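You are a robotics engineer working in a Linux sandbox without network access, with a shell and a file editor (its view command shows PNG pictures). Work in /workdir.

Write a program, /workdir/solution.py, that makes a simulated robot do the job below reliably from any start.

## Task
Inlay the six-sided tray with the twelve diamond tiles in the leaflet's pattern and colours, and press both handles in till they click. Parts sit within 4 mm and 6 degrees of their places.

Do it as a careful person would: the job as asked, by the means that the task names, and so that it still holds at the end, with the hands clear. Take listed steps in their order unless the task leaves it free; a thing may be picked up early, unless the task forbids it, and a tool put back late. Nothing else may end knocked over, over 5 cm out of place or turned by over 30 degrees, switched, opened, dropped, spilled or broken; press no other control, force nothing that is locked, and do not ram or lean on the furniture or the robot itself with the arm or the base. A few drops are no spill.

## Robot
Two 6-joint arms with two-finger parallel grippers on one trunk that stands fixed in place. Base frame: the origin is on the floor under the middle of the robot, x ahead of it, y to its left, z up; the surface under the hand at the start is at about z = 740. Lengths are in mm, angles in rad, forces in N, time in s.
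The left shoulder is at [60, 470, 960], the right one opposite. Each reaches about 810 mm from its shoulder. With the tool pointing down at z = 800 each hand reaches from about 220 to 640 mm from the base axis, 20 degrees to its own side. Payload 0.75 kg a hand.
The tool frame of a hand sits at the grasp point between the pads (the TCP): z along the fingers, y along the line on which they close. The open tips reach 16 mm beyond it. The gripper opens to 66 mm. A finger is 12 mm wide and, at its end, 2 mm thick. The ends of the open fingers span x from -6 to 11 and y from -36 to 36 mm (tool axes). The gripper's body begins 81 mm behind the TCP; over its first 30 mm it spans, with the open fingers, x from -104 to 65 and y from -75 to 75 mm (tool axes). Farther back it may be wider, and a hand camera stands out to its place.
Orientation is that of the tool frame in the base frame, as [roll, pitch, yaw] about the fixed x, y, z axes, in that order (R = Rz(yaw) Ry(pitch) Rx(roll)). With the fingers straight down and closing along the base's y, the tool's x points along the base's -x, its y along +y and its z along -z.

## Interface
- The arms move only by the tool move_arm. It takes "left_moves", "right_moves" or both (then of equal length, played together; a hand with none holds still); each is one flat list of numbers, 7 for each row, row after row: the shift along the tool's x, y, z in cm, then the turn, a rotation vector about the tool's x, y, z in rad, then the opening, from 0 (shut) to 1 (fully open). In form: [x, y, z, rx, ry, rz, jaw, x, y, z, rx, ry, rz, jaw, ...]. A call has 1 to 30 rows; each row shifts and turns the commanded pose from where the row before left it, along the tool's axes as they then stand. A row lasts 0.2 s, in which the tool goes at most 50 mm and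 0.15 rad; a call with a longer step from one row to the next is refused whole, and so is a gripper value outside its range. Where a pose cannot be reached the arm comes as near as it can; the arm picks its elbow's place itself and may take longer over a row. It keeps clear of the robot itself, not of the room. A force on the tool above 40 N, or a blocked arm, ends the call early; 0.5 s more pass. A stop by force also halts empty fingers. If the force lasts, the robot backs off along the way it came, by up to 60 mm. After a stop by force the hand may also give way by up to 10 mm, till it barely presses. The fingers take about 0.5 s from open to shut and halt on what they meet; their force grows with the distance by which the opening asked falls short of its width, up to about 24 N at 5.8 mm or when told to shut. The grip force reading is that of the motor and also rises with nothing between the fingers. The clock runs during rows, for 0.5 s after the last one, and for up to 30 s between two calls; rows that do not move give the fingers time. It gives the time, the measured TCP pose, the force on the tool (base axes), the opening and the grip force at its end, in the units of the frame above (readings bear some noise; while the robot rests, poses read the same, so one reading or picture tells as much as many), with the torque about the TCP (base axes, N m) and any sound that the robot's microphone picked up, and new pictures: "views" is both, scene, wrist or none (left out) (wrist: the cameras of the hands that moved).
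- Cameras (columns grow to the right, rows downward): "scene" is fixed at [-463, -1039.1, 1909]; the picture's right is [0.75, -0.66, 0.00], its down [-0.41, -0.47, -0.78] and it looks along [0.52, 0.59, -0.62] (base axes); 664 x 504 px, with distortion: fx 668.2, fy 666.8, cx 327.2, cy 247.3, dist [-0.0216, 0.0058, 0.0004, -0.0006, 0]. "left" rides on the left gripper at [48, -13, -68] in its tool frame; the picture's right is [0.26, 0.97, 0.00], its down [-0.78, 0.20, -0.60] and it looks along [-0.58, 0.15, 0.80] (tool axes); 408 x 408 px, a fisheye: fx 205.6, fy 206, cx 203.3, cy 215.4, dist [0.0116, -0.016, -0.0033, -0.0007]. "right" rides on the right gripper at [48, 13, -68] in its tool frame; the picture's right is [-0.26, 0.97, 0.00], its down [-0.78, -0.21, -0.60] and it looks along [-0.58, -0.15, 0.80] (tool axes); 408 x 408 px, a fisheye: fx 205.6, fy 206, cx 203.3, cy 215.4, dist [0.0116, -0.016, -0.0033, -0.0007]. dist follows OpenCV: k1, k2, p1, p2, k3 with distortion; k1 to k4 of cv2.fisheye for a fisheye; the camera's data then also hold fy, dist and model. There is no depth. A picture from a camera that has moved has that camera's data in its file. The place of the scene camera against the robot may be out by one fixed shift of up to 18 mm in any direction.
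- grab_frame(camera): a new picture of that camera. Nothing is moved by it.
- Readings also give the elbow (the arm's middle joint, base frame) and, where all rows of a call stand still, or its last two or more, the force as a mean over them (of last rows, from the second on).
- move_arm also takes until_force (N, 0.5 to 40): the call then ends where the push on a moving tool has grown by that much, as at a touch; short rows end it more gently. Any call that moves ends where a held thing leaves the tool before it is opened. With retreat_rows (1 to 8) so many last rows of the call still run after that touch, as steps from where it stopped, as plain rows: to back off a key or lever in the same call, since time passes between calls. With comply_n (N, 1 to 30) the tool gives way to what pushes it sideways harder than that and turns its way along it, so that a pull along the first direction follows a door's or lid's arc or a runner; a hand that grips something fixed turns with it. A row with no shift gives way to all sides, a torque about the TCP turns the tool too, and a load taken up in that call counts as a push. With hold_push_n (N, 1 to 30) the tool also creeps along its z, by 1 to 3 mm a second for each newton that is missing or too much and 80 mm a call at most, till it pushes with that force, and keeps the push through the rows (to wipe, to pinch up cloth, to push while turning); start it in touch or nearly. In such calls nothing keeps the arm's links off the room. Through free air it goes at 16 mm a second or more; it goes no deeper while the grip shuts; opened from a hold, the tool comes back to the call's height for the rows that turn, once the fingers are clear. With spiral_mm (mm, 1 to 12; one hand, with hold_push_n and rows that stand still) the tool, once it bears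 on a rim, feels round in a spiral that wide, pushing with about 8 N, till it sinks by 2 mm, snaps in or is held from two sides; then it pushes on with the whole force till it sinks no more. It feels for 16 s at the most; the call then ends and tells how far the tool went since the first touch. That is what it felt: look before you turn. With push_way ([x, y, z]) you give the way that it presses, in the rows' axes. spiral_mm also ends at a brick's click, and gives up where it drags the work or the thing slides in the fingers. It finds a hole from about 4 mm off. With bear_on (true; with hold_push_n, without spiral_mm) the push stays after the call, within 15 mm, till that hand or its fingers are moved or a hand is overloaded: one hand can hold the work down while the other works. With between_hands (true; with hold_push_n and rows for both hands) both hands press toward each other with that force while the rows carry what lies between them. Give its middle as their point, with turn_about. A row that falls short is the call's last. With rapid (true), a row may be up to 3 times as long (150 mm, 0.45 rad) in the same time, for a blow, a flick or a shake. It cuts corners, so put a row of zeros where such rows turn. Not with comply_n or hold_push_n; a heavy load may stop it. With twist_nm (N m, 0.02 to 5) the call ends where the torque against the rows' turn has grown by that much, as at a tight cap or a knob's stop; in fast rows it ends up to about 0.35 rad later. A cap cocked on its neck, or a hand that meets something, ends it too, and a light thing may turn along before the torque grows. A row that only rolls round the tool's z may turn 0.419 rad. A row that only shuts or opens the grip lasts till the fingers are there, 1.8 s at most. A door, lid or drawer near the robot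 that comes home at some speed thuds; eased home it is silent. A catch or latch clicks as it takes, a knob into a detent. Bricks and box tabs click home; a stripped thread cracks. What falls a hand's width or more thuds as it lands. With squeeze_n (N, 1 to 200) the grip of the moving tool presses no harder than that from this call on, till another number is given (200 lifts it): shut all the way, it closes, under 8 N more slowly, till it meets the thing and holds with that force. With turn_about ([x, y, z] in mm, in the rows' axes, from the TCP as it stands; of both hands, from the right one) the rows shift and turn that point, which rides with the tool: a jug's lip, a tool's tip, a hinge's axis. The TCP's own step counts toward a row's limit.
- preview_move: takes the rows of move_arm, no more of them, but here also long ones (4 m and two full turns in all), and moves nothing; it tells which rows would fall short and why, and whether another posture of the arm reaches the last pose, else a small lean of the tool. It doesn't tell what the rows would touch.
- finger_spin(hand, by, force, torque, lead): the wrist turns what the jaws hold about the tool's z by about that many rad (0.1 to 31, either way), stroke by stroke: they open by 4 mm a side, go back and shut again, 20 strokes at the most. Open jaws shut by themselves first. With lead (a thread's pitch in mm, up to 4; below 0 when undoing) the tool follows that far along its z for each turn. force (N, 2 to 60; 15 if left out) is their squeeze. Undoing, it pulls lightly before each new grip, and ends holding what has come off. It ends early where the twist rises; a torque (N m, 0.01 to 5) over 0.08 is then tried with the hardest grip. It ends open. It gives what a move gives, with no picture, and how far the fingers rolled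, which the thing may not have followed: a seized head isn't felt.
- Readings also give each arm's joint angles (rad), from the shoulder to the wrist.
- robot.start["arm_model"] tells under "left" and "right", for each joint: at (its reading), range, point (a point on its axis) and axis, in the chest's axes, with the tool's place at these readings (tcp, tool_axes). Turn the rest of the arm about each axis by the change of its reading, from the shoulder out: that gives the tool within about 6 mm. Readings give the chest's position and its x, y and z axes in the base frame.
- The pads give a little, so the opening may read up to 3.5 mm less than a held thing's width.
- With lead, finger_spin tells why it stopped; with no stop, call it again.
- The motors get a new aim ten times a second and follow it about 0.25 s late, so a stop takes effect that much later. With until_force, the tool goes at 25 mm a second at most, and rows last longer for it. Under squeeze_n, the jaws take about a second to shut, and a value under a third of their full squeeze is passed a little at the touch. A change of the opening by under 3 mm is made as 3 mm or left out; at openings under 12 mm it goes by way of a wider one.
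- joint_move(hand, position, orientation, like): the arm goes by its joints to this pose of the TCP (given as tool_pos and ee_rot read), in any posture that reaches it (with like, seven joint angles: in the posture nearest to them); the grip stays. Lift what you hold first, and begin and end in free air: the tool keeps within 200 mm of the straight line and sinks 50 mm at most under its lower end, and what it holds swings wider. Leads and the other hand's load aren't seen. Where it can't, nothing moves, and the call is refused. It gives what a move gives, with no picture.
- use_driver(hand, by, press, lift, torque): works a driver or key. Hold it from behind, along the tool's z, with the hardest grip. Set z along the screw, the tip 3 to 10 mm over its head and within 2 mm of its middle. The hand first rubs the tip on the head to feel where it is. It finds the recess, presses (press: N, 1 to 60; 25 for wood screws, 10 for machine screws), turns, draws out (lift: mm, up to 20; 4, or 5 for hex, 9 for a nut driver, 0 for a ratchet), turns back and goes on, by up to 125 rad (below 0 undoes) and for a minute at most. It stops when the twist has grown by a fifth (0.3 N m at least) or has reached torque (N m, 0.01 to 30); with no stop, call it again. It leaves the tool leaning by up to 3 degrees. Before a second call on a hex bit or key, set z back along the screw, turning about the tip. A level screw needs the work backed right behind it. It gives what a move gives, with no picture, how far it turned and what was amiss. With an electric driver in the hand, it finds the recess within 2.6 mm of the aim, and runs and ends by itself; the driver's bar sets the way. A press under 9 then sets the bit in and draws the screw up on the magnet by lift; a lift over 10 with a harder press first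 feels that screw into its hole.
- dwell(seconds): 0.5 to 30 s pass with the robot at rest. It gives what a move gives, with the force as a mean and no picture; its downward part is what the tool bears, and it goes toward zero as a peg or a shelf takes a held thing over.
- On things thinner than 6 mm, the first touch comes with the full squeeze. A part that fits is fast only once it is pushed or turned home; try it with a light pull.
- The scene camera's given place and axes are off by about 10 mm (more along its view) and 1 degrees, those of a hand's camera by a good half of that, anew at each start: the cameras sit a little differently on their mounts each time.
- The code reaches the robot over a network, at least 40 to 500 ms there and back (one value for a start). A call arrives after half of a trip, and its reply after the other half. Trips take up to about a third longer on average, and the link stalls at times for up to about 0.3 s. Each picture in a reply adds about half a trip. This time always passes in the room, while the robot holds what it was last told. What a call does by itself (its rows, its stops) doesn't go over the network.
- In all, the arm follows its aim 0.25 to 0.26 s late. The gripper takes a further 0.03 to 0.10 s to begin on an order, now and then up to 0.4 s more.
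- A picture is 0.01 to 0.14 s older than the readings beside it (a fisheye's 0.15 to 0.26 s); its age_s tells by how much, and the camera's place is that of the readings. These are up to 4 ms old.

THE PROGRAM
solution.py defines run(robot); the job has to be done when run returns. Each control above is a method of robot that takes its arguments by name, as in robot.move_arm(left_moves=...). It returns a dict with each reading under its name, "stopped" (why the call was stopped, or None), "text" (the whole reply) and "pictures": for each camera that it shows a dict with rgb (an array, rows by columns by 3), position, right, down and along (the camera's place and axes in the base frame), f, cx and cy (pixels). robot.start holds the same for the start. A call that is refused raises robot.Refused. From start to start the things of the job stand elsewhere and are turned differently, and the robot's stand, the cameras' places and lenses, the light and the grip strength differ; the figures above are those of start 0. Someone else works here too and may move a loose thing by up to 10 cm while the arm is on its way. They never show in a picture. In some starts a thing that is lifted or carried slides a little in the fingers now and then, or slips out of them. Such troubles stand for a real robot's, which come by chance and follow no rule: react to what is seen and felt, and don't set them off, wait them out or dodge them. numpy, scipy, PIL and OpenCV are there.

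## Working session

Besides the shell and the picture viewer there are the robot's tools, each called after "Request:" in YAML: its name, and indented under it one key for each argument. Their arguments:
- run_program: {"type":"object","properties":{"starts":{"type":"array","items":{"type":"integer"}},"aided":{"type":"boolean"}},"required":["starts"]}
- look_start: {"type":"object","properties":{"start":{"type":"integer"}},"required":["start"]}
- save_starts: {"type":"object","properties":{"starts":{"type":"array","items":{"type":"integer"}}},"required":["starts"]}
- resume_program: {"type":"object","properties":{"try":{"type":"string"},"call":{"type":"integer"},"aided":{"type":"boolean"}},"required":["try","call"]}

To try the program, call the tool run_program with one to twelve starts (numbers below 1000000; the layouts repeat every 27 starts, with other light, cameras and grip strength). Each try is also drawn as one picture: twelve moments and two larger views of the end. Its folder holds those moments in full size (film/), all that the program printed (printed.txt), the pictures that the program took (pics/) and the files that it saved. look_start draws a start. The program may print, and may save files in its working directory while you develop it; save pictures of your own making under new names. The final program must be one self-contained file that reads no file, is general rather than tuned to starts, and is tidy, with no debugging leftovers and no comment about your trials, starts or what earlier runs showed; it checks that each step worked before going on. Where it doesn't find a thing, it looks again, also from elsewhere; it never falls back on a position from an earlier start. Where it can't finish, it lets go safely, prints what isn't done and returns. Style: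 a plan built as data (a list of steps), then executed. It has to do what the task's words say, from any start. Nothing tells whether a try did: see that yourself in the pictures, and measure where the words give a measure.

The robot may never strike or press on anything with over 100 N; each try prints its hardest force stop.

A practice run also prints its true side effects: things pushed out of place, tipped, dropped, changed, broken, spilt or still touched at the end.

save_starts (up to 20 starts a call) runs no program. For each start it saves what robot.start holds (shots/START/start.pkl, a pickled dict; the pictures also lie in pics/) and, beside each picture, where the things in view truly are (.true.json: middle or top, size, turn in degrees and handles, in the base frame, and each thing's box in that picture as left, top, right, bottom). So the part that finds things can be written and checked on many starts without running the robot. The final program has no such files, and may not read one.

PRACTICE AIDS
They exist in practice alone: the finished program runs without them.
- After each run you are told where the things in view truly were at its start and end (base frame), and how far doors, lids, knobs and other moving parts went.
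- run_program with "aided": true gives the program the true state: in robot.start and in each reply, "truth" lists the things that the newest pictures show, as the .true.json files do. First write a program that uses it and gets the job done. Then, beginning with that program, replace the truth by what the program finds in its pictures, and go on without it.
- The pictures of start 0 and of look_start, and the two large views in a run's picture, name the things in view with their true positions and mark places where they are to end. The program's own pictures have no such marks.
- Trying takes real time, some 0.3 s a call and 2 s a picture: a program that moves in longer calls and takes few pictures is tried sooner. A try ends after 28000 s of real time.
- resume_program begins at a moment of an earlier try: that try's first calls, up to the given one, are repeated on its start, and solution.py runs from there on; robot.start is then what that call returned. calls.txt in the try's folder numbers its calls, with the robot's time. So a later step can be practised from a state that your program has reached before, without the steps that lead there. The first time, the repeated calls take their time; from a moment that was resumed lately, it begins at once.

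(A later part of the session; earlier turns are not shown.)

```bash
cd /workdir; cat src/e_arm.py src/f_find.py
```

```text
# ---------------------------------------------------------------- driving the arms

JOINT_SIGN = {"left": np.array([-1, 1, 1, -1, 1, -1]), "right": np.ones(6)}
CAMERA_MOUNT = {"left": pose((43.5, -12.65, -68.0), rot((-0.5448, -0.4189, 1.2639))),
                "right": pose((43.5, 12.6, -67.5), rot((-0.4491, -0.5835, 1.7592)))}
# A joint rests off its command by its sag under load, and trails it by its friction.
JOINT_SAG = np.array([0, 22, 9, 0, 1.5, 0]) / 1000
JOINT_TRAIL = np.array([4.5, 12, 6, 2, 2.5, 4]) / 1000
JOINT_GIVE = np.array([3, 2.8, 5.5, 14, 14, 14]) / 1e6              # rad for each N mm
JOINT_SLACK = np.array([0.6, 0.8, 1.2, 1.5, 1.5, 3.0]) / 1000       # misses too small to chase
LAG_DOUBT = np.r_[np.array([2, 10, 8, 2, 3, 2]) / 1000, 0.4 * JOINT_TRAIL]      # of the sag and of the trail
SCATTER = np.r_[[0.5] * 3, [0.005] * 3]                             # each move ends so far off its command

# The errors of an arm's readings: of its joints, of the hand on the wrist, of the shoulder's
# place, and a remainder at the hand that holds only near the present posture.
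JOINTS, HAND, BASE, LOCAL = (slice(k, k + 6) for k in range(0, 24, 6))
ERROR_SIZE = np.r_[np.array([1.5, 0.8, 0.8, 3, 2, 2]) * DEG, [1.5] * 3, [0.6 * DEG] * 3,
                   [4] * 3, [1.2 * DEG] * 3, [0.9] * 3, [0.3 * DEG] * 3]
TRAY_GUESS = np.array([520.0, 25.0, BOARD_TOP])
FINGERTIP_OFFSET = np.array([3.8, 0, -0.5, 0, 0, 0])


class Trouble(Exception):
    """A step did not work out."""


class Arm:
    """One arm, steered by its joints so that their friction can be allowed for."""

    def __init__(self, rig, hand, first):
        self.rig, self.hand, self.side = rig, hand, SIDE[hand]
        self.part = slice(first, first + len(ERROR_SIZE))
        self.mount, self.tint = CAMERA_MOUNT[hand], None
        self.lag, self.lag_doubt, self.way = np.r_[JOINT_SAG, JOINT_TRAIL], np.diag(LAG_DOUBT ** 2), np.zeros(6)
        self.load, self.grip = None, None           # what the hand holds, and how
        self.jaw, self.q = JAW_OPEN, self.read_joints()
        self.lose_track()

    def reading(self, name):
        return self.rig.now[f"{self.hand}_{name}"]

    def read_joints(self):
        """The joint readings, sharpened by the reading of the tool's pose."""
        q = np.array(self.reading("joint angles"))[[0, 1, 3, 4, 5, 6]] * JOINT_SIGN[self.hand]
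        read = pose(self.reading("tool_pos"), Rotation.from_euler("xyz", self.reading("ee_rot")).as_matrix())
        scale = 1 / np.r_[[0.25] * 3, [0.0007] * 3]
        J = jacobian(self.hand, q) * scale[:, None]
        return q + np.linalg.solve(J.T @ J + np.eye(6) / 0.0005 ** 2, J.T @ (offset(read, forward(self.hand, q)) * scale))

    def note_readings(self):
        q = self.read_joints()
        self.rig.fade(slice(self.part.start + LOCAL.start, self.part.stop), ERROR_SIZE[LOCAL],
                      math.exp(-np.linalg.norm(q - self.q) / 0.6))
        self.q = q

    def errors(self):
        """The joints' errors, and those of the base and the hand as transforms."""
        x, at = self.rig.state[self.part], pose(shoulder(self.hand))
        return x[JOINTS], nudged(at, x[BASE]) @ inv(at), nudged(np.eye(4), x[HAND] + x[LOCAL] + FINGERTIP_OFFSET)

    def tool(self, q=None):
        """Where the hand truly is at these joint readings."""
        joints, base, hand = self.errors()
        return base @ forward(self.hand, (self.q if q is None else q) + joints) @ hand

    def solver(self):
        """A function that gives the joint readings at which the hand truly has a pose."""
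        joints, base, hand = self.errors()
        base, hand = inv(base), inv(hand)
        return lambda T: inverse(self.hand, base @ T @ hand) - joints

    def error_effect(self, point):
        """The nudge about a point that each of the arm's errors gives to what the hand carries."""
        def about(centre, axes):
            return np.block([[axes, np.cross(axes.T, point - centre).T], [np.zeros((3, 3)), axes]])
        T = self.tool()
        at_hand = about(T[:3, 3], T[:3, :3])
        return np.hstack([jacobian(self.hand, self.q, point), at_hand, about(shoulder(self.hand), np.eye(3)), at_hand])

    def lose_track(self):
        """After a stop the commanded pose can only be guessed."""
        self.command, self.effort, self.synced = forward(self.hand, self.q), np.zeros(6), False

    def sync(self, T):
        """Goes to a pose in free air by a call that makes the commanded pose known."""
        q = self.solver()(T) - self.lag[:6]
        if joint_room(q) < -0.01:
            raise Trouble(f"a pose is beyond the {self.hand} arm's reach")
        self.command, self.effort = forward(self.hand, q), np.zeros(6)
        self.rig.call("joint_move", hand=self.hand, position=self.command[:3, 3].tolist(),
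                      orientation=Rotation.from_matrix(self.command[:3, :3]).as_euler("xyz").tolist(),
                      like=np.insert(q * JOINT_SIGN[self.hand], 2, 0).tolist())
        self.synced = not self.rig.now["stopped"]

    def path_between(self, origin, goal, pace):
        """Postures, one a row, that ease the hand to the goal with its height changing evenly."""
        start, end = forward(self.hand, origin), forward(self.hand, goal)
        length = max(np.linalg.norm(end[:3, 3] - start[:3, 3]), 330 * np.abs(goal - origin).max())
        count, path = math.ceil(1.5 * length / pace) + 1, []
        for t in np.arange(1, count + 1) / count:
            t = t * t * (3 - 2 * t)
            q = origin + t * (goal - origin)
            T = forward(self.hand, q)
            T[2, 3] = start[2, 3] + t * (end[2, 3] - start[2, 3])
            level = inverse(self.hand, T)
            path.append(level if np.abs(level - q).max() < 0.35 else q)
        return path

    def rows_to(self, end):
        """The rows that take the commanded pose to this one, in the steps that the robot accepts."""
        shift, turn = apart(end, self.command)
        rows, count = [], math.ceil(max(shift / 48, turn * DEG / 0.145, 1))
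        for left in range(count, 0, -1):
            step = inv(self.command) @ end
            shift, turn = (step[:3, 3] / left).round(1), (rotvec(step[:3, :3]) / left).round(4)
            rows.append([*(shift / 10), *turn, self.jaw / JAW_OPEN])
            self.command = self.command @ pose(shift, rot(turn))
        return rows

    def rows_along(self, path, effort):
        """The rows that lead the joints through these postures, each pushed by its lag and a growing effort."""
        rows, last, self.way = [], self.q.copy(), np.zeros(6)
        for q, self.effort in zip(path, np.linspace(self.effort, effort, len(path) + 1)[1:]):
            turning = np.abs(q - last) > JOINT_SLACK
            self.way[turning] = np.sign(q - last)[turning]
            last[turning] = q[turning]
            rows += self.rows_to(forward(self.hand, q - self.lag[:6] + self.way * self.lag[6:] + self.effort))
        return rows

    def still_row(self):
        return [0, 0, 0, 0, 0, 0, self.jaw / JAW_OPEN]

    def learn_lag(self, moved):
        """Takes up how far off their commands the joints just driven came to rest."""
        self.lag_doubt += np.diag(LAG_DOUBT ** 2 * min(0.01 + moved, 1.0) * np.repeat([1, 0.3], 6))
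        miss, driven = self.q - inverse(self.hand, self.command), self.way != 0
        scatter = np.linalg.solve(jacobian(self.hand, self.q), np.diag(SCATTER))
        noise = scatter @ scatter.T
        noise = (noise + np.diag(0.3 * noise.diagonal() + 1e-6))[driven][:, driven]
        H = np.c_[np.eye(6), -np.diag(self.way)][driven]
        if np.isfinite(miss).all():
            gain = self.lag_doubt @ H.T @ np.linalg.inv(H @ self.lag_doubt @ H.T + noise)
            self.lag += gain @ (miss[driven] - H @ self.lag)
            self.lag_doubt -= gain @ H @ self.lag_doubt
            self.lag[6:] = np.clip(self.lag[6:], 0.3 * JOINT_TRAIL, 1.8 * JOINT_TRAIL)

    def go(self, T, pace=30.0, free=True, via=(), push=(0, 0, 0)):
        """Moves the hand to a true pose and tells by what nudge it misses it. Lags are learnt from free moves.

        push is a force that the fingertips are to bring to bear there.
        """
        postures = [self.q, *self.solver()(np.array([*via, T]))]
        if joint_room(np.array(postures[1:])).min() < -0.01:
            raise Trouble(f"a pose is beyond the {self.hand} arm's reach")
        path = [q for origin, goal in zip(postures, postures[1:]) for q in self.path_between(origin, goal, pace)]
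        tips = apply(forward(self.hand, path[-1]), TIP * UP)
        effort = JOINT_GIVE * (np.asarray(push) @ jacobian(self.hand, path[-1], tips)[:3])
        self.play(self.rows_along(path, effort) + [self.still_row()])
        if free:
            self.learn_lag(np.linalg.norm(postures[-1] - postures[0]))
        return offset(T, self.tool())

    def play(self, rows, **options):
        """Plays rows; a stop leaves the commanded pose unknown."""
        for first in range(0, len(rows), 30):
            reply = self.rig.call("move_arm", **{f"{self.hand}_moves": np.ravel(rows[first:first + 30]).tolist()}, **options)
            if reply["stopped"]:
                self.lose_track()
                raise Trouble(f"a move was stopped: {reply['stopped']}")
        return reply

    def set_jaw(self, width):
        self.jaw = float(np.clip(width, 0, JAW_OPEN))
        self.play([self.still_row()] * 2)
        return self.reading("width")

    def look(self):
        """A new picture from the hand's camera, without the parts that the hand takes up."""
        reply = self.play([self.still_row()], views="wrist")
        view = View(reply["pictures"].get(self.hand) or self.rig.robot.grab_frame(camera=self.hand)["pictures"][self.hand])
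        view.arm, view.q, view.width = self, self.q.copy(), self.reading("width")
        self.frame(view)
        return view

    def frame(self, view):
        """Gives a view its pose by what is now known of the arm."""
        view.T = self.tool(view.q) @ self.mount
        self.frame_mask(view)

    def frame_mask(self, view):
        view.usable = view.lit.copy()
        view.usable[345:] = 0
        for part in both_fingers(FINGER_END, view.width) + both_fingers(FINGER_ROOT, view.width):
            view.cover(part, self.mount)


class Rig:
    """The robot, with a running estimate of its errors and of the tray's place (x, y, yaw)."""

    def __init__(self, robot):
        self.robot, self.now, self.clicks = robot, robot.start, 0
        sizes = np.r_[np.zeros(3), ERROR_SIZE, ERROR_SIZE]
        self.state, self.doubt = np.zeros(len(sizes)), np.diag(sizes ** 2)
        self.state[:2] = TRAY_GUESS[:2]
        self.arms = [Arm(self, hand, 3 + k * len(ERROR_SIZE)) for k, hand in enumerate(HANDS)]

    def fade(self, part, sizes, keep):
        self.state[part] *= keep
        self.doubt[part, :] *= keep
        self.doubt[:, part] *= keep
        self.doubt[part, part] += np.diag((1 - keep ** 2) * sizes ** 2)

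    def call(self, name, **arguments):
        try:
            self.now = getattr(self.robot, name)(**arguments)
        except self.robot.Refused as refusal:
            raise Trouble(f"a move was refused: {refusal}")
        self.clicks += any(line.startswith("heard") and ("snap" in line or "click" in line)
                           for line in self.now["text"].lower().splitlines())
        for arm in self.arms:
            arm.note_readings()
        return self.now

    @property
    def tray(self):
        x, y, yaw = self.state[:3]
        return flat_pose(x, y, BOARD_TOP, yaw)

    def unsettle_tray(self, shift, turn):
        self.doubt[:3, :3] += np.diag(np.array([shift, shift, turn * DEG]) ** 2)

    def sighting(self, view):
        """How the tray's pose as a view gives it follows from the state, and how doubtful it is."""
        J = np.zeros((6, len(self.state)))
        J[[0, 1, 5], [0, 1, 2]] = 1
        J[:, view.arm.part] = -view.arm.error_effect(self.tray[:3, 3])
        return J, J @ self.doubt @ J.T + np.linalg.inv(spread(0.15, 0.05))

    def learn_from(self, view, fit):
        """Takes up a fit of the tray that was made with the doubt that sighting gave."""
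        J, doubt = self.sighting(view)
        gain = self.doubt @ J.T @ np.linalg.inv(doubt)
        self.state += gain @ offset(fit.T, self.tray)
        self.doubt -= gain @ (doubt - np.linalg.inv(fit.info)) @ gain.T
        view.arm.frame(view)

    def learn_level(self, view, fit, level):
        """Takes up a fit of a thing if its height and tilt suit this pose of one that lies flat."""
        J = np.zeros((3, len(self.state)))
        J[:, view.arm.part] = -view.arm.error_effect(fit.T[:3, 3])[2:5]
        miss = offset(fit.T, level)[2:5]
        doubt = J @ self.doubt @ J.T + (np.linalg.inv(fit.info) + np.linalg.inv(spread(0.5, 0.3)))[2:5, 2:5]
        if miss @ np.linalg.solve(doubt, miss) > 16:
            return False
        gain, seen = self.doubt @ J.T @ np.linalg.inv(doubt), inv(view.T) @ fit.T
        self.state += gain @ miss
        self.doubt -= gain @ doubt @ gain.T
        view.arm.frame(view)
        fit.T = view.T @ seen
        return True


# ---------------------------------------------------------------- finding things


def fit_mount(arm, views):
    """Finds where the camera sits on the hand from the dark outline of the open fingers."""
    nominal, edges = CAMERA_MOUNT[arm.hand], finger_edges(views[0].width)
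    for view in views:
        view.T, view.usable = nominal, view.lit
    light = cv2.GaussianBlur(np.log(np.mean([view.rgb.mean(2) for view in views], 0) + 10), (0, 0), 1.5)
    shifts = np.array(list(itertools.product(np.arange(-18, 18.1, 1.5), repeat=3)))
    outside, inside = (view.sample(view.project(edges[::3, POINT] + way * edges[::3, OUT] + shifts[:, None]), light)
                       for way in (2.0, -1.0))
    best = shifts[np.argsort(-np.minimum(outside - inside, 0.9).sum(1))[:4]]
    fit = max((fit_edges(views, edges, np.eye(4), spread(8, 0.7), (5, 3, 2, 2), start=pose(shift)) for shift in best),
              key=lambda f: f.met)
    arm.mount = inv(fit.T) @ nominal
    for view in views:
        arm.frame(view)
    return fit


def grid_in(outline, step):
    """Points spread over a convex outline."""
    low, high = outline.min(0), outline.max(0)
    points = np.array(list(itertools.product(*(np.arange(a + (b - a) % step / 2, b, step) for a, b in zip(low, high)))))
    return points[(at_height(points, 0.5) @ prism(outline, 0, 1)[:, :3].T + prism(outline, 0, 1)[:, 3]).max(1) < 0]


def ring_of(outline, count):
    return np.vstack([np.linspace(a, b, count, endpoint=False) for a, b in zip(outline, np.roll(outline, -1, 0))])


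def best_views(views, place, count):
    """The views that show the surroundings of a place best."""
    around = place + at_height(grid_in(hexagon(50), 20), 0)
    merit = [view.sees(view.project(around)).mean() ** 2 / np.linalg.norm(view.T[:3, 3] - place) for view in views]
    return [views[k] for k in np.argsort(merit)[::-1][:count] if merit[k] > 0]


TRAY_RIM = at_height(np.vstack([ring_of(hexagon(106), 8)]
                               + [grid_in(rectangle(-50, 50, s * 117, s * 133), 12) for s in (1, -1)]), RIM_TOP)
TRAY_IN = np.vstack([TRAY_RIM, at_height(ring_of(hexagon(60), 3), RIM_TOP)])
TRAY_OUT = at_height(np.array([p for p in ring_of(hexagon(124), 9) if abs(p[1]) < 120]
                              + [(x, s * 147) for x in range(-50, 51, 12) for s in (1, -1)]), RIM_TOP / 2)


def spot_tray(view, centre, half):
    """The tray's rough pose by its dark wood, and how well it matches (0 to 1)."""
    def rate(poses):
        return (agreement([view], "walnut", carried(poses, TRAY_IN))
                - agreement([view], "walnut", carried(poses, TRAY_OUT))) / 2
    places = seeds([view], "walnut", centre + RIM_TOP * UP, half, 55, 0.15, 120, 3) + [centre + RIM_TOP * UP]
    return search(rate, [pose(p - RIM_TOP * UP) for p in places], (25, 25, 3, 1, 1, 5), 400, 12)


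def fit_tray(rig, view, solids, starts=None):
    """Fits the tray in a view, from as many starts as the doubt about it calls for."""
    tray, doubt = rig.tray, rig.sighting(view)[1]
    wide = math.sqrt(doubt[0, 0] + doubt[1, 1])
    pixels = 3 * wide * view.focal[0] / np.linalg.norm(view.T[:3, 3] - tray[:3, 3])
    reaches = [r for r in (10, 6) if r < 1.6 * pixels] + [4, 2.5, 2]
    starts = starts or [tray] + [shifted(tray, wide * rot_z(k * 60 * DEG)[0]) for k in range(6) if wide > 4]

    def hiding(T):
        return [placed(solid, T) for solid in TRAY_SOLIDS] + [placed(solid, T @ inv(tray)) for solid in solids]
    return max((fit_edges([view], TRAY_EDGES, tray, np.linalg.inv(doubt), reaches, hiding, start=start)
                for start in starts), key=lambda fit: fit.met)


def read_leaflet(views, board):
    """The leaflet's pose, the colour that it gives the tiles of each lie, and how well that matches."""
    spots = at_height(np.vstack([ring_of(TILE_CORNERS * 0.6, 1), [[0, 0]]]), 0)
    points = [drawn(np.vstack([apply(slot_pose(slot), spots) for slot in SLOTS if lie_of(slot) == lie])) for lie in LIES]
    schemes = list(itertools.permutations(COLOURS))

    def rate_schemes(poses):
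        shown = {colour: [agreement(views, colour, carried(poses, p)) for p in points] for colour in ("blue", "green")}
        return np.array([sum(3 * shown[colour][scheme.index(colour)] - sum(shown[colour]) for colour in shown)
                         for scheme in schemes]) / (8 * len(views))
    starts = np.array([flat_pose(board[0, 3] + x, board[1, 3] + y, TABLE_TOP, yaw * DEG)
                       for x in range(240, 420, 9) for y in range(-240, 241, 6) for yaw in range(-21, 22, 7)])
    starts = starts[np.argsort(-rate_schemes(starts).max(0))[:30]]
    T, rating = search(lambda poses: rate_schemes(poses).max(0), starts, (5, 4, 1, 0, 0, 4), 300, 8)
    return T, dict(zip(LIES, schemes[rate_schemes(T[None]).argmax()])), rating


# The hand's pose in the thing's frame, the jaws' widths shut and open, a cost, and whether it serves to fit the thing.
Grip = namedtuple("Grip", "T width opening cost fitting", defaults=[True])


def grip_pose(R, point, way, depth):
    """The hand with axes R whose fingertips' foremost corner lies this deep along way, beyond the point."""
    tips = point + way * (depth - TIP_HALF * abs(R[:, 0] @ way))
    return pose(tips - TIP * R[:, 2], R)


class Thing:
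    """A loose part. One that lies in the tray keeps its pose in the tray's frame."""

    def __init__(self, rig, stuff, T):
        self.rig, self.stuff, self.home, self.in_tray = rig, stuff, None, False
        self.T, self.mishaps = T, np.zeros(len(self.GRIPS))

    @property
    def T(self):
        return self.rig.tray @ self.kept if self.in_tray else self.kept

    @T.setter
    def T(self, T):
        local = inv(self.rig.tray) @ T
        self.in_tray = np.linalg.norm(local[:2, 3]) < LUG_OUT
        self.kept = local if self.in_tray else T

    @property
    def place(self):
        return self.T[:3, 3]

    def trusts(self, fit):
        return fit.share >= self.LEAST_SHARE and fit.met >= self.LEAST_MET

    def shun(self, grip):
        """Makes a grip that has failed, and those like it, dearer."""
        self.mishaps += [0.5 * np.less(apart(other.T, grip.T), (12, 16)).all() for other in self.GRIPS]

    def rests(self, relief):
        return lambda poses: relief.rested(poses, self.POINTS, self.RADII)


class Tile(Thing):
    POINTS, RADII = at_height(np.vstack([ring_of(TILE_CORNERS, 14), grid_in(TILE_CORNERS, 8)]), -TILE_THICK), 0.0
    INSIDE = at_height(np.vstack([ring_of(TILE_CORNERS * 0.85, 6), ring_of(TILE_CORNERS * 0.45, 2)]), 0)
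    OUTSIDE = at_height(ring_of(TILE_CORNERS * 1.22, 8), -3)
    LYING, LEAST_SHARE, LEAST_MET, SEEDS = raised(np.eye(4), TILE_THICK), 0.78, 34, (12, 0.3, 55)
    SLIP = (6, 1, 5, 3, 14, 3)              # how it may shift and turn in the fingers, in tool axes
    GRIPS = [Grip(grip_pose(tool_axes(heading * DEG, lean * DEG), along * rot_z(heading * DEG)[:, 0], -UP, 5.5 + abs(lean) / 30),
                  TILE_WIDTH, opening, 0.3 * (lean / 30) ** 2 + 0.1 * (lean < 0) + abs(along) / 20 + (60 - opening) / 20)
             for heading in (30, -30, 150, 210) for lean in range(-20, 36, 5) for along in (0, 8, -8) for opening in (60, 54)]

    def __str__(self):
        return f"{self.stuff} tile"

    def parts(self):
        return [apply(self.T, np.vstack([at_height(TILE_CORNERS, z) for z in (0, -TILE_THICK)]))]

    def faces(self):
        return np.split(self.parts()[0], 2)

    def solids(self):
        return [placed(TILE_SOLID, self.T)]

    def match(self, views, poses):
        return (agreement(views, self.stuff, carried(poses, self.INSIDE))
                - agreement(views, self.stuff, carried(poses, self.OUTSIDE))) / (2 * len(views))

    def judge(self, view, edges, inner, outer):
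        """Takes a step for the tile's edge if what lies inside it is like the face farther in."""
        face = view.project(edges[:, POINT] - 5 * edges[:, OUT])[:, None]
        gap = np.log(view.sample(inner) + 12) - np.log(view.sample(face) + 12)
        light = gap.mean(2)
        unlike = (light / 0.3) ** 2 + ((gap - light[..., None]) ** 2).sum(2) / 0.14 ** 2
        return np.exp(-0.5 * unlike * view.sees(face)) * (0.75 + 0.25 * view.sample(inner, view.evidence(self.stuff)))

    def fit(self, views, T, info, reaches=(6, 4, 2.5, 2), solids=()):
        return fit_edges(views, TILE_EDGES, T, info, reaches, solids, self.judge)

    def guesses(self, views, place, relief):
        """Poses near a place that suit the colours in the views: lying flat first, then leaning."""
        def rate(poses):
            return self.match(views, poses)
        flat = [pose(place, rot_z(yaw * DEG)) for yaw in range(0, 180, 15)]
        yield search(rate, flat, (9, 9, 0, 0, 0, 10), 200, 8, self.rests(relief))[0]
        for way in range(0, 360, 60):
            tilt = rot(25 * DEG * rot_z(way * DEG)[0])
            leaning = [pose(place, tilt @ T[:3, :3]) for T in flat]
            yield search(rate, leaning, (8, 8, 0, 6, 6, 10), 200, 8, self.rests(relief))[0]


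def handle_grips():
    grips = []
    for turn, lean, back in itertools.product(range(-130, 131, 10), range(-20, 41, 10), (0, math.pi)):
        R = rot_x(turn * DEG) @ tool_axes(back, lean * DEG)
        for depth, x in itertools.product((3.5, 5.5, 10.0), (0, 20, -20)):
            shallow = max(0.0, 6 - depth + TIP_HALF * math.sin(abs(lean) * DEG))
            if shallow < 4 and (x == 0 or depth == 5.5):
                grips.append(Grip(grip_pose(R, np.array([x, 0, 0]), rot_x(turn * DEG) @ -UP, depth), 12.0, 24,
                                  0.3 * (lean / 30) ** 2 + 0.1 * shallow + abs(x) / 50, abs(turn) >= 40 and x == 0))
    for turn, side, x, back in itertools.product(range(30, 181, 10), (1, -1), (HOLE_X, -HOLE_X), (1, -1)):
        R = rot_x(side * turn * DEG) @ tool_axes(back * math.pi / 2, 0)
        across = rot_x(side * math.pi / 2) @ -UP
        if 60 <= turn <= 120:
            T = grip_pose(R, np.array([x, 0, -16.5 - (90 - turn) / 12]), across, 5.0)
            grips.append(Grip(T, 2 * POST_RADIUS, 22, 0.6 + 0.3 * ((turn - 90) / 30) ** 2, False))
        for way, depth in ((R[:, 2], 5.0), (across, 6.2)):
            grips.append(Grip(grip_pose(R, np.array([x, 0, -28.5]), way, depth), 2 * COLLAR_RADIUS, 26, 2.0, False))
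    return grips


class Handle(Thing):
    BALLS = np.array([(x, 0, 0, BAR_RADIUS + 0.4) for x in np.linspace(-46, 46, 24)] + [
        (x, 0, -z, radius) for x in (-HOLE_X, HOLE_X) for z, radius in
        [(z, POST_RADIUS) for z in range(6, 25, 4)] + [(28, COLLAR_RADIUS), (33, PEG_RADIUS), (36, PEG_RADIUS)]])
    POINTS, RADII = BALLS[:, :3], BALLS[:, 3]
    SPINES = [(np.c_[np.linspace(-49, 49, 13), np.zeros((13, 2))], 0, BAR_RADIUS, 0.22),
              (np.array([(x, 0, -z) for x in (-HOLE_X, HOLE_X) for z in (11, 17, 23)]), 2, POST_RADIUS, 0.16),
              (np.array([(x, 0, -28.5) for x in (-HOLE_X, HOLE_X)]), 2, COLLAR_RADIUS, 0.07)]
    BEYOND = np.array([(s * (BAR_HALF + d), 0, 0) for s in (1, -1) for d in (3.5, 5)])
    LYING, LEAST_SHARE, LEAST_MET, SEEDS = pose((0, 0, 6.2), rot_x(91.5 * DEG)), 0.52, 50, (18, 0.05, 90)
    SLIP = (6, 1, 5, 22, 12, 3)
    GRIPS = handle_grips()

    def __str__(self):
        return "handle"

    def parts(self):
        return [apply(self.T, part[::3]) for part in HANDLE_PARTS]

    def faces(self):
        return [at_height(hexagon(r * 0.95), r) + p for p, r in zip(apply(self.T, self.POINTS), self.RADII)]

    def solids(self):
        return [placed(prism(rectangle(-BAR_HALF, BAR_HALF, -BAR_RADIUS, BAR_RADIUS), -BAR_RADIUS, BAR_RADIUS), self.T)] + [
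            placed(prism(hexagon(COLLAR_RADIUS) + [x, 0], -COLLAR_DEPTH, 0), self.T) for x in (-HOLE_X, HOLE_X)]

    def match(self, views, poses):
        """How well each pose puts brass on the handle's rods and none beside them."""
        total = -0.1 * agreement(views, "brass", carried(poses, self.BEYOND))
        for view, (spine, axis, radius, weight) in itertools.product(views, self.SPINES):
            middle = carried(poses, spine)
            across = unit(np.cross(poses[:, None, :3, axis], middle - view.T[:3, 3]))
            for sign, reach in ((1, radius - 1.8), (-1, radius + 2.5)):
                total += sign * weight * agreement([view], "brass", np.hstack([middle + reach * across, middle - reach * across]))
        return total / len(views)

    @staticmethod
    def judge(view, edges, inner, outer):
        brass = view.evidence("brass")
        is_peg = edges[:, EDGE, None] >= FIRST_PEG
        return np.where(is_peg, 0.8, 0.6 + 0.4 * view.sample(inner, brass)) * (0.6 - 0.4 * view.sample(outer, brass))

    def fit(self, views, T, info, reaches=(6, 4, 2.5, 2), solids=()):
        return fit_edges(views, handle_edges, T, info, reaches, solids, self.judge)

    def guesses(self, views, place, relief):
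        """The poses near a place that suit the colours in the views best, standing, leaning or lying."""
        def rate(poses):
            return self.match(views, poses)
        found = [search(rate, [pose(place, rot_z(yaw * DEG) @ rot_x(roll * DEG)) for yaw in range(first, first + 180, 12)],
                        (16, 16, 0, 2, 2, 8), 300, 7, self.rests(relief)) for roll in (0, 60, 90, 125) for first in (-45, 135)]
        found = [search(rate, [T], (3, 3, 4, 6, 6, 3), 200, 9) for T, _ in sorted(found, key=lambda f: -f[1])[:3]]
        return [T for T, rating in sorted(found, key=lambda f: -f[1]) if rating > max(f[1] for f in found) - 0.04]
```

```bash
cd /workdir; sed -n 1,150p runs/025_start21/log.txt | cut -c1-190
```

```text
0 > get_ready 
13  < fit_mount  = fit(-3.7,-3.5,-5.8 y-0.1 t0.9) 302/306 
13  < spot_tray  = [(553.4,29.5,752.5 y0.3 t2.9) 0.80] 
26  < fit_mount  = fit(2.2,4.3,-10.5 y2.1 t0.5) 251/306 
26  < spot_tray  = [(544.4,18.3,748.5 y9.0 t1.3) 0.73] 
26  > find_tray  R
30   < spot_tray  = [(557.9,19.1,739.7 y10.1 t2.6) 0.83] 
30    tray view6 418 443 [  2.3 -10.1 -15.6] [-4.67 -4.78  6.05]
30  < find_tray  = view6 
35   tray view7 328 343 [-10.6   0.5  -3.2] [-0.18  0.91  0.07]
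35  > find_tray  L
44   < spot_tray  = [(548.6,30.9,751.3 y0.2 t1.2) 0.82] 
44    tray view8 385 400 [-0.1 -3.9 -5. ] [ 1.62 -0.7  -0.38]
44  < find_tray  = view8 
49   tray view9 362 378 [4.  1.7 2.5] [-0.1  -0.56  0.29]
49  < read_leaflet  = [(841.3,98.3,740.2 y1.8 t0.0)  0.82] 
49 > survey 
54   tray view10 236 261 [ 1.6  0.  -0.3] [ 0.12 -0.05 -0.04]
63   tray view12 413 431 [0.3 0.2 0.5] [ 0.03 -0.11  0.1 ]
72   tray view13 196 209 [-6.8 -3.2 -2.8] [0.18 0.51 0.25]
81   tray view15 394 423 [-0.6 -2.4 -1.4] [-0.3   0.23 -0.22]
81  > study  brass(526.6,26.9,755.0 y-0.0 t0.0) [670.6, 393.9, 765.0] [view10 view11 view12 view13 view14 view15]
92   < locate  = fit(659.3,358.6,799.2 y89.5 t1.0) 141/169 
92  < study  = True [1.1s]
92  > study  brass(526.6,26.9,755.0 y-0.0 t0.0) [664.6, -374.1, 765.0] [view10 view11 view12 view13 view14 view15]
103   < locate  = fit(692.3,-373.8,763.0 y-174.7 t86.6) 121/190 
103  < study  = True [1.1s]
103 CHECKPOINT draw_board call 43
103 > draw_board 
103  > clear_away  [blue(368.7,-388.5,767.0 y55.0 t0.0) blue(370.7,-217.6,767.0 y145.6 t0.0) green(385.4,424.8,767.0 y-6.0 t0.0) cream(488.5,431.5,767.0 y84.8 t0.0) brass(692.3,-373.8,763.0 
103   < relay  = <0.21 blue(368.7,-388.5,767.0 y55.0 t0.0) R w48/60 c0.01 tool-tilt5 ->(406.6,-353.1,767.0 y15.0 t0.0)> 
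103   < relay  = <0.16 blue(370.7,-217.6,767.0 y145.6 t0.0) R w48/60 c0.01 tool-tilt5 ->(386.6,-213.1,767.0 y-135.0 t0.0)> 
103   < relay  = <0.19 green(385.4,424.8,767.0 y-6.0 t0.0) L w48/60 c0.01 tool-tilt5 ->(406.7,406.9,767.0 y-75.0 t0.0)> 
103   < relay  = <0.15 cream(488.5,431.5,767.0 y84.8 t0.0) L w48/60 c0.01 tool-tilt5 ->(486.7,406.9,767.0 y60.0 t0.0)> 
103   < relay  = <0.72 brass(692.3,-373.8,763.0 y-174.7 t86.6) R w12/24 c0.36 tool-tilt20 ->(446.6,-353.1,761.2 y90.0 t88.5)> 
103   > pick  <0.15 cream(488.5,431.5,767.0 y84.8 t0.0) L w48/60 c0.01 tool-tilt5 ->(486.7,406.9,767.0 y60.0 t0.0)>
113     refind view20 cream(488.3,430.3,767.5 y84.3 t0.2) True (72, 72) [-0.2 -1.2  0.5] [ 0.   0.2 -0.6]
116     refind view21 cream(488.1,430.2,767.4 y84.2 t0.1) True (72, 72) [-0.1 -0.1 -0.1] [ 0.  -0.4 -0.1]
119     go L (488.9,431.4,786.1 y54.2 t4.9) miss [-0.2  0.2 -0.1] [0.  0.2 0.2] F [0.9, 0.3, 0.6]
120     go L (488.9,431.4,778.1 y54.2 t4.9) miss [-1.3 -0.3 -1.2] [-0.1  0.5  0.1] F [-0.8, 0.5, 0.7]
122    < set_jaw L 0 = 46.80 
125   < pick  = True 
126    grip view22 shift(tool) [ 0.2  0.5 -0.6] turn [0.1 0.  0. ] [(54, 58)] w 46.8
126   > put_down  L None
126    < relay  = <0.07 cream(489.3,429.9,812.0 y83.8 t0.2) L w47/55.8 c0.00 tool-tilt5 ->(486.7,406.9,767.0 y60.0 t0.0)> 
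132     go L (488.5,408.0,777.9 y30.1 t4.7) miss [ 0.1 -0.3 -0.9] [-0.1  0.3  0. ] F [0.4, -0.5, 4.3]
134    < set_jaw L 55.80 = 55.70 
137  < clear_away  = True [2.5s]
137  > clear_away  [blue(368.7,-388.5,767.0 y55.0 t0.0) blue(370.7,-217.6,767.0 y145.6 t0.0) green(385.4,424.8,767.0 y-6.0 t0.0) brass(692.3,-373.8,763.0 y-174.7 t86.6)]
137   < relay  = <0.21 blue(368.7,-388.5,767.0 y55.0 t0.0) R w48/60 c0.01 tool-tilt5 ->(406.6,-353.1,767.0 y15.0 t0.0)> 
137   < relay  = <0.16 blue(370.7,-217.6,767.0 y145.6 t0.0) R w48/60 c0.01 tool-tilt5 ->(386.6,-213.1,767.0 y-135.0 t0.0)> 
137   < relay  = <0.19 green(385.4,424.8,767.0 y-6.0 t0.0) L w48/60 c0.01 tool-tilt5 ->(406.7,406.9,767.0 y-75.0 t0.0)> 
137   < relay  = <0.72 brass(692.3,-373.8,763.0 y-174.7 t86.6) R w12/24 c0.36 tool-tilt20 ->(446.6,-353.1,761.2 y90.0 t88.5)> 
137   > pick  <0.16 blue(370.7,-217.6,767.0 y145.6 t0.0) R w48/60 c0.01 tool-tilt5 ->(386.6,-213.1,767.0 y-135.0 t0.0)>
148     refind view23 blue(368.4,-215.3,765.6 y145.6 t0.4) True (70, 72) [-2.3  2.4 -1.4] [0.3 0.3 0. ]
151     refind view24 blue(368.4,-215.6,765.7 y145.5 t0.1) True (71, 72) [ 0.1 -0.3  0. ] [-0.3 -0.2 -0.1]
153     go R (369.8,-215.7,784.4 y-4.5 t5.1) miss [-0.7  0.1 -0.3] [ 0.   0.  -0.2] F [-0.5, -0.1, 0.2]
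155     go R (369.8,-215.7,776.4 y-4.5 t5.1) miss [-0.5 -0.2 -2. ] [-0.2  0.2 -0.2] F [0.4, -1.2, 4.9]
156    < set_jaw R 0 = 46.80 
159   < pick  = True 
160    grip view25 shift(tool) [ 1.7 -2.3  2.1] turn [-4.6 -8.6 -0.3] [(38, 59), (53, 64)] w 46.8
160   > put_down  R None
160    < relay  = <0.07 blue(370.8,-214.1,808.4 y145.8 t9.9) R w47/55.8 c0.00 tool-tilt5 ->(386.6,-213.1,767.0 y-60.0 t0.0)> 
176     go R (390.3,-210.2,781.0 y149.5 t5.9) miss [ 0.1 -0.2 -1.2] [-0.2  0.1  0.2] F [0.7, -0.2, 3.6]
178    < set_jaw R 55.80 = 55.70 
180  < clear_away  = True [2.1s]
180  > clear_away  [blue(368.7,-388.5,767.0 y55.0 t0.0) green(385.4,424.8,767.0 y-6.0 t0.0) brass(692.3,-373.8,763.0 y-174.7 t86.6)]
180   < relay  = <0.21 blue(368.7,-388.5,767.0 y55.0 t0.0) R w48/60 c0.01 tool-tilt5 ->(406.6,-353.1,767.0 y15.0 t0.0)> 
180   < relay  = <0.19 green(385.4,424.8,767.0 y-6.0 t0.0) L w48/60 c0.01 tool-tilt5 ->(406.7,406.9,767.0 y-75.0 t0.0)> 
180   < relay  = <0.72 brass(692.3,-373.8,763.0 y-174.7 t86.6) R w12/24 c0.36 tool-tilt20 ->(446.6,-353.1,761.2 y90.0 t88.5)> 
180   > pick  <0.19 green(385.4,424.8,767.0 y-6.0 t0.0) L w48/60 c0.01 tool-tilt5 ->(406.7,406.9,767.0 y-75.0 t0.0)>
184     refind view26 green(385.0,424.0,767.3 y-6.4 t0.6) True (71, 72) [-0.5 -0.8  0.3] [ 0.6 -0.1 -0.4]
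188     refind view27 green(385.3,423.9,767.4 y-6.6 t0.5) True (72, 72) [ 0.4 -0.1  0.1] [-0.2  0.4 -0.2]
189     go L (386.7,424.3,786.1 y23.5 t5.1) miss [-0.6  0.3  0.3] [-0.2  0.1  0.1] F [-1.3, 0.7, 1.5]
191     go L (386.6,424.4,778.1 y23.5 t5.1) miss [-0.8  0.4 -1.2] [0.  0.3 0.1] F [0.8, -0.6, 1.8]
193    < set_jaw L 0 = 46.80 
196   < pick  = True 
197    grip view28 shift(tool) [-0.6  0.2 -0.1] turn [-0.9 -0.4  0.3] [(52, 59)] w 46.8
197   > put_down  L None
197    < relay  = <0.09 green(386.6,423.0,814.4 y-6.9 t0.7) L w47/55.8 c0.00 tool-tilt5 ->(406.7,406.9,767.0 y-75.0 t0.0)> 
218     go L (408.0,405.3,778.1 y-45.0 t4.6) miss [-0.4 -0.1 -0.6] [0.  0.1 0.1] F [0.4, -0.7, 4.1]
220    < set_jaw L 55.80 = 55.70 
222  < clear_away  = True [1.7s]
222  > clear_away  [blue(368.7,-388.5,767.0 y55.0 t0.0) brass(692.3,-373.8,763.0 y-174.7 t86.6)]
222   < relay  = <0.21 blue(368.7,-388.5,767.0 y55.0 t0.0) R w48/60 c0.01 tool-tilt5 ->(406.6,-353.1,767.0 y15.0 t0.0)> 
222   < relay  = <0.72 brass(692.3,-373.8,763.0 y-174.7 t86.6) R w12/24 c0.36 tool-tilt20 ->(446.6,-353.1,761.2 y90.0 t88.5)> 
222   > pick  <0.21 blue(368.7,-388.5,767.0 y55.0 t0.0) R w48/60 c0.01 tool-tilt5 ->(406.6,-353.1,767.0 y15.0 t0.0)>
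227     refind view29 blue(367.4,-389.8,765.8 y55.2 t0.6) True (72, 72) [-1.4 -1.3 -1.2] [ 0.5 -0.3  0.2]
231     refind view30 blue(367.2,-389.9,765.7 y55.1 t0.6) True (70, 72) [-0.1 -0.1 -0. ] [-0.3 -0.3 -0.1]
233     go R (367.2,-388.6,784.5 y85.1 t4.8) miss [0.2 0.1 0.7] [-0.  -0.1 -0. ] F [0.1, -0.3, 1.0]
235     go R (367.3,-388.6,776.5 y85.1 t4.8) miss [-0.2  0.3 -1.4] [ 0. -0.  0.] F [-2.6, -1.9, 5.8]
236    < set_jaw R 0 = 46.80 
239   < pick  = True 
240    grip view31 shift(tool) [-0.1 -2.5  0.1] turn [ 0.6  0.  -0.4] [(60, 64)] w 46.8
240   > put_down  R None
240    < relay  = <0.10 blue(365.0,-389.6,810.8 y55.8 t0.3) R w47/55.8 c0.00 tool-tilt5 ->(406.6,-353.1,767.0 y15.0 t0.0)> 
248     go R (410.1,-354.7,779.2 y44.4 t5.1) miss [ 0.6 -0.1  0. ] [-0.2 -0.2  0. ] F [-1.6, -1.0, 0.9]
249    < set_jaw R 55.80 = 55.70 
251  < clear_away  = True [1.3s]
251  > clear_away  [brass(692.3,-373.8,763.0 y-174.7 t86.6)]
251   < relay  = <0.73 brass(692.3,-373.8,763.0 y-174.7 t86.6) R w12/24 c0.36 tool-tilt20 ->(586.6,-253.1,761.2 y180.0 t88.5)> 
251   > pick  <0.73 brass(692.3,-373.8,763.0 y-174.7 t86.6) R w12/24 c0.36 tool-tilt20 ->(586.6,-253.1,761.2 y180.0 t88.5)>
261     refind view32 brass(693.4,-373.8,764.2 y-175.3 t88.1) True (178, 205) [ 1.1 -0.   1.2] [ 1.5 -0.2 -0.6]
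264     refind view33 brass(693.7,-373.7,764.3 y-175.6 t87.8) True (120, 164) [0.3 0.1 0.1] [-0.2 -0.1 -0.2]
266     go R (688.2,-373.4,783.5 y-174.8 t20.3) miss [0.1 0.1 0.9] [ 0.1 -0.1 -0.1] F [-4.1, -1.4, 0.7]
268     go R (688.2,-373.7,775.5 y-174.8 t20.3) miss [-0.8 -0.4 -5.2] [ 0.   0.1 -0.1] F [-4.5, -0.9, 7.1]
270   < pick  = False 
270  < clear_away  = True 
270  > clear_away  [brass(693.7,-373.7,764.3 y-175.6 t87.8)]
270   < relay  = <1.12 brass(693.7,-373.7,764.3 y-175.6 t87.8) R w12/24 c0.76 tool-tilt20 ->(586.6,-253.1,761.2 y180.0 t88.5)> 
270   > pick  <1.12 brass(693.7,-373.7,764.3 y-175.6 t87.8) R w12/24 c0.76 tool-tilt20 ->(586.6,-253.1,761.2 y180.0 t88.5)>
273     refind view34 brass(693.5,-373.7,764.3 y-175.5 t88.2) True (184, 205) [-0.2  0.   0.1] [0.4 0.2 0.1]
277     refind view35 brass(693.7,-373.6,764.6 y-175.9 t88.1) True (138, 171) [0.2 0.1 0.3] [-0.1 -0.  -0.4]
279     go R (668.2,-374.8,784.0 y-175.2 t20.0) miss [ 0.   0.3 -0.5] [ 0.  -0.2 -0.2] F [-4.6, -0.5, 0.8]
281     go R (668.2,-375.1,776.0 y-175.2 t20.0) miss [-1.3  0.2 -4.6] [-0.1  0.5  0.1] F [-4.7, -1.7, 6.2]
283   < pick  = False 
283  < clear_away  = True 
283  > clear_away  [brass(693.7,-373.6,764.6 y-175.9 t88.1)]
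283   < relay  = <1.23 brass(693.7,-373.6,764.6 y-175.9 t88.1) R w12/24 c0.36 tool-tilt20 ->(586.6,-253.1,761.2 y180.0 t88.5)> 
283   > pick  <1.23 brass(693.7,-373.6,764.6 y-175.9 t88.1) R w12/24 c0.36 tool-tilt20 ->(586.6,-253.1,761.2 y180.0 t88.5)>
286     refind view36 brass(693.8,-374.1,763.8 y-174.9 t89.3) True (177, 208) [ 0.2 -0.5 -0.8] [ 1.2 -0.8  1. ]
290     refind view37 brass(693.9,-373.6,764.4 y-175.3 t88.2) True (115, 164) [0.1 0.5 0.6] [-1.1  0.7 -0.4]
292     go R (688.4,-373.4,783.7 y-174.6 t20.2) miss [-0.7 -1.  -2. ] [-0.1  0.2 -0.1] F [-3.4, -1.0, 1.7]
293     go R (688.4,-373.7,775.7 y-174.6 t20.2) miss [-1.9 -1.3 -4.9] [-0.1  0.6 -0.2] F [-1.5, 0.7, 6.4]
296   < pick  = False 
296  < clear_away  = True 
296  > clear_away  [brass(693.9,-373.6,764.4 y-175.3 t88.2)]
296   < relay  = <1.33 brass(693.9,-373.6,764.4 y-175.3 t88.2) R w12/24 c1.01 tool-tilt30 ->(546.6,-213.1,761.2 y-90.0 t88.5)> 
296   > pick  <1.33 brass(693.9,-373.6,764.4 y-175.3 t88.2) R w12/24 c1.01 tool-tilt30 ->(546.6,-213.1,761.2 y-90.0 t88.5)>
299     refind view38 brass(694.7,-373.5,764.1 y-174.9 t88.5) True (169, 193) [ 0.8  0.1 -0.3] [ 0.4 -0.8  0.3]
302     refind view39 brass(694.8,-373.7,764.6 y-175.2 t88.6) True (120, 177) [ 0.1 -0.2  0.4] [ 0.   0.8 -0.2]
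304     go R (706.7,-372.2,783.5 y-174.4 t30.2) miss [ 0.1  0.2 -0.1] [-0.  -0.2  0. ] F [-4.1, -0.4, 0.3]
306     go R (706.7,-372.4,775.6 y-174.4 t30.2) miss [-0.6  0.1 -1.2] [ 0.1  0.4 -0.1] F [-0.2, 0.1, 2.2]
308    < set_jaw R 0 = 11.80 
310   < pick  = True 
312  ! clear_away Trouble('the handle cannot be made out in the fingers')
312 ! draw_board Trouble('the handle cannot be made out in the fingers')
312 > recover 
314  > put_down  R
314   < relay  = <0.14 brass(694.8,-373.7,764.6 y-175.2 t88.6) R w12/20.8 c0.00 tool-tilt30 ->(546.6,-213.1,761.2 y-90.0 t88.5)> 
324    go R (547.0,-201.3,776.5 y-89.5 t30.1) miss [-1.5 -0.3 -2.5] [-0.1  0.5  0. ] F [-0.2, -0.8, 2.7]
325   < set_jaw R 20.80 = 20.70 
327  > review_inlay 
327  > survey 
336    tray view41 212 247 [-0.7 -0.2 -0.2] [-0.02  0.08 -0.07]
351    tray view43 415 432 [0.4 0.2 0.4] [ 0.04 -0.11  0.08]
360    tray view44 183 199 [-2.  -0.4 -0.5] [0.07 0.18 0.12]
369    tray view46 391 418 [ 0.5 -0.9 -0.4] [-0.14 -0.   -0.14]
369   > study  brass(526.3,26.6,755.0 y-0.1 t0.0) [670.3, 393.6, 765.0] [view41 view42 view43 view44 view45 view46]
379    < locate  = fit(660.2,358.5,799.0 y89.8 t0.3) 133/174 
```

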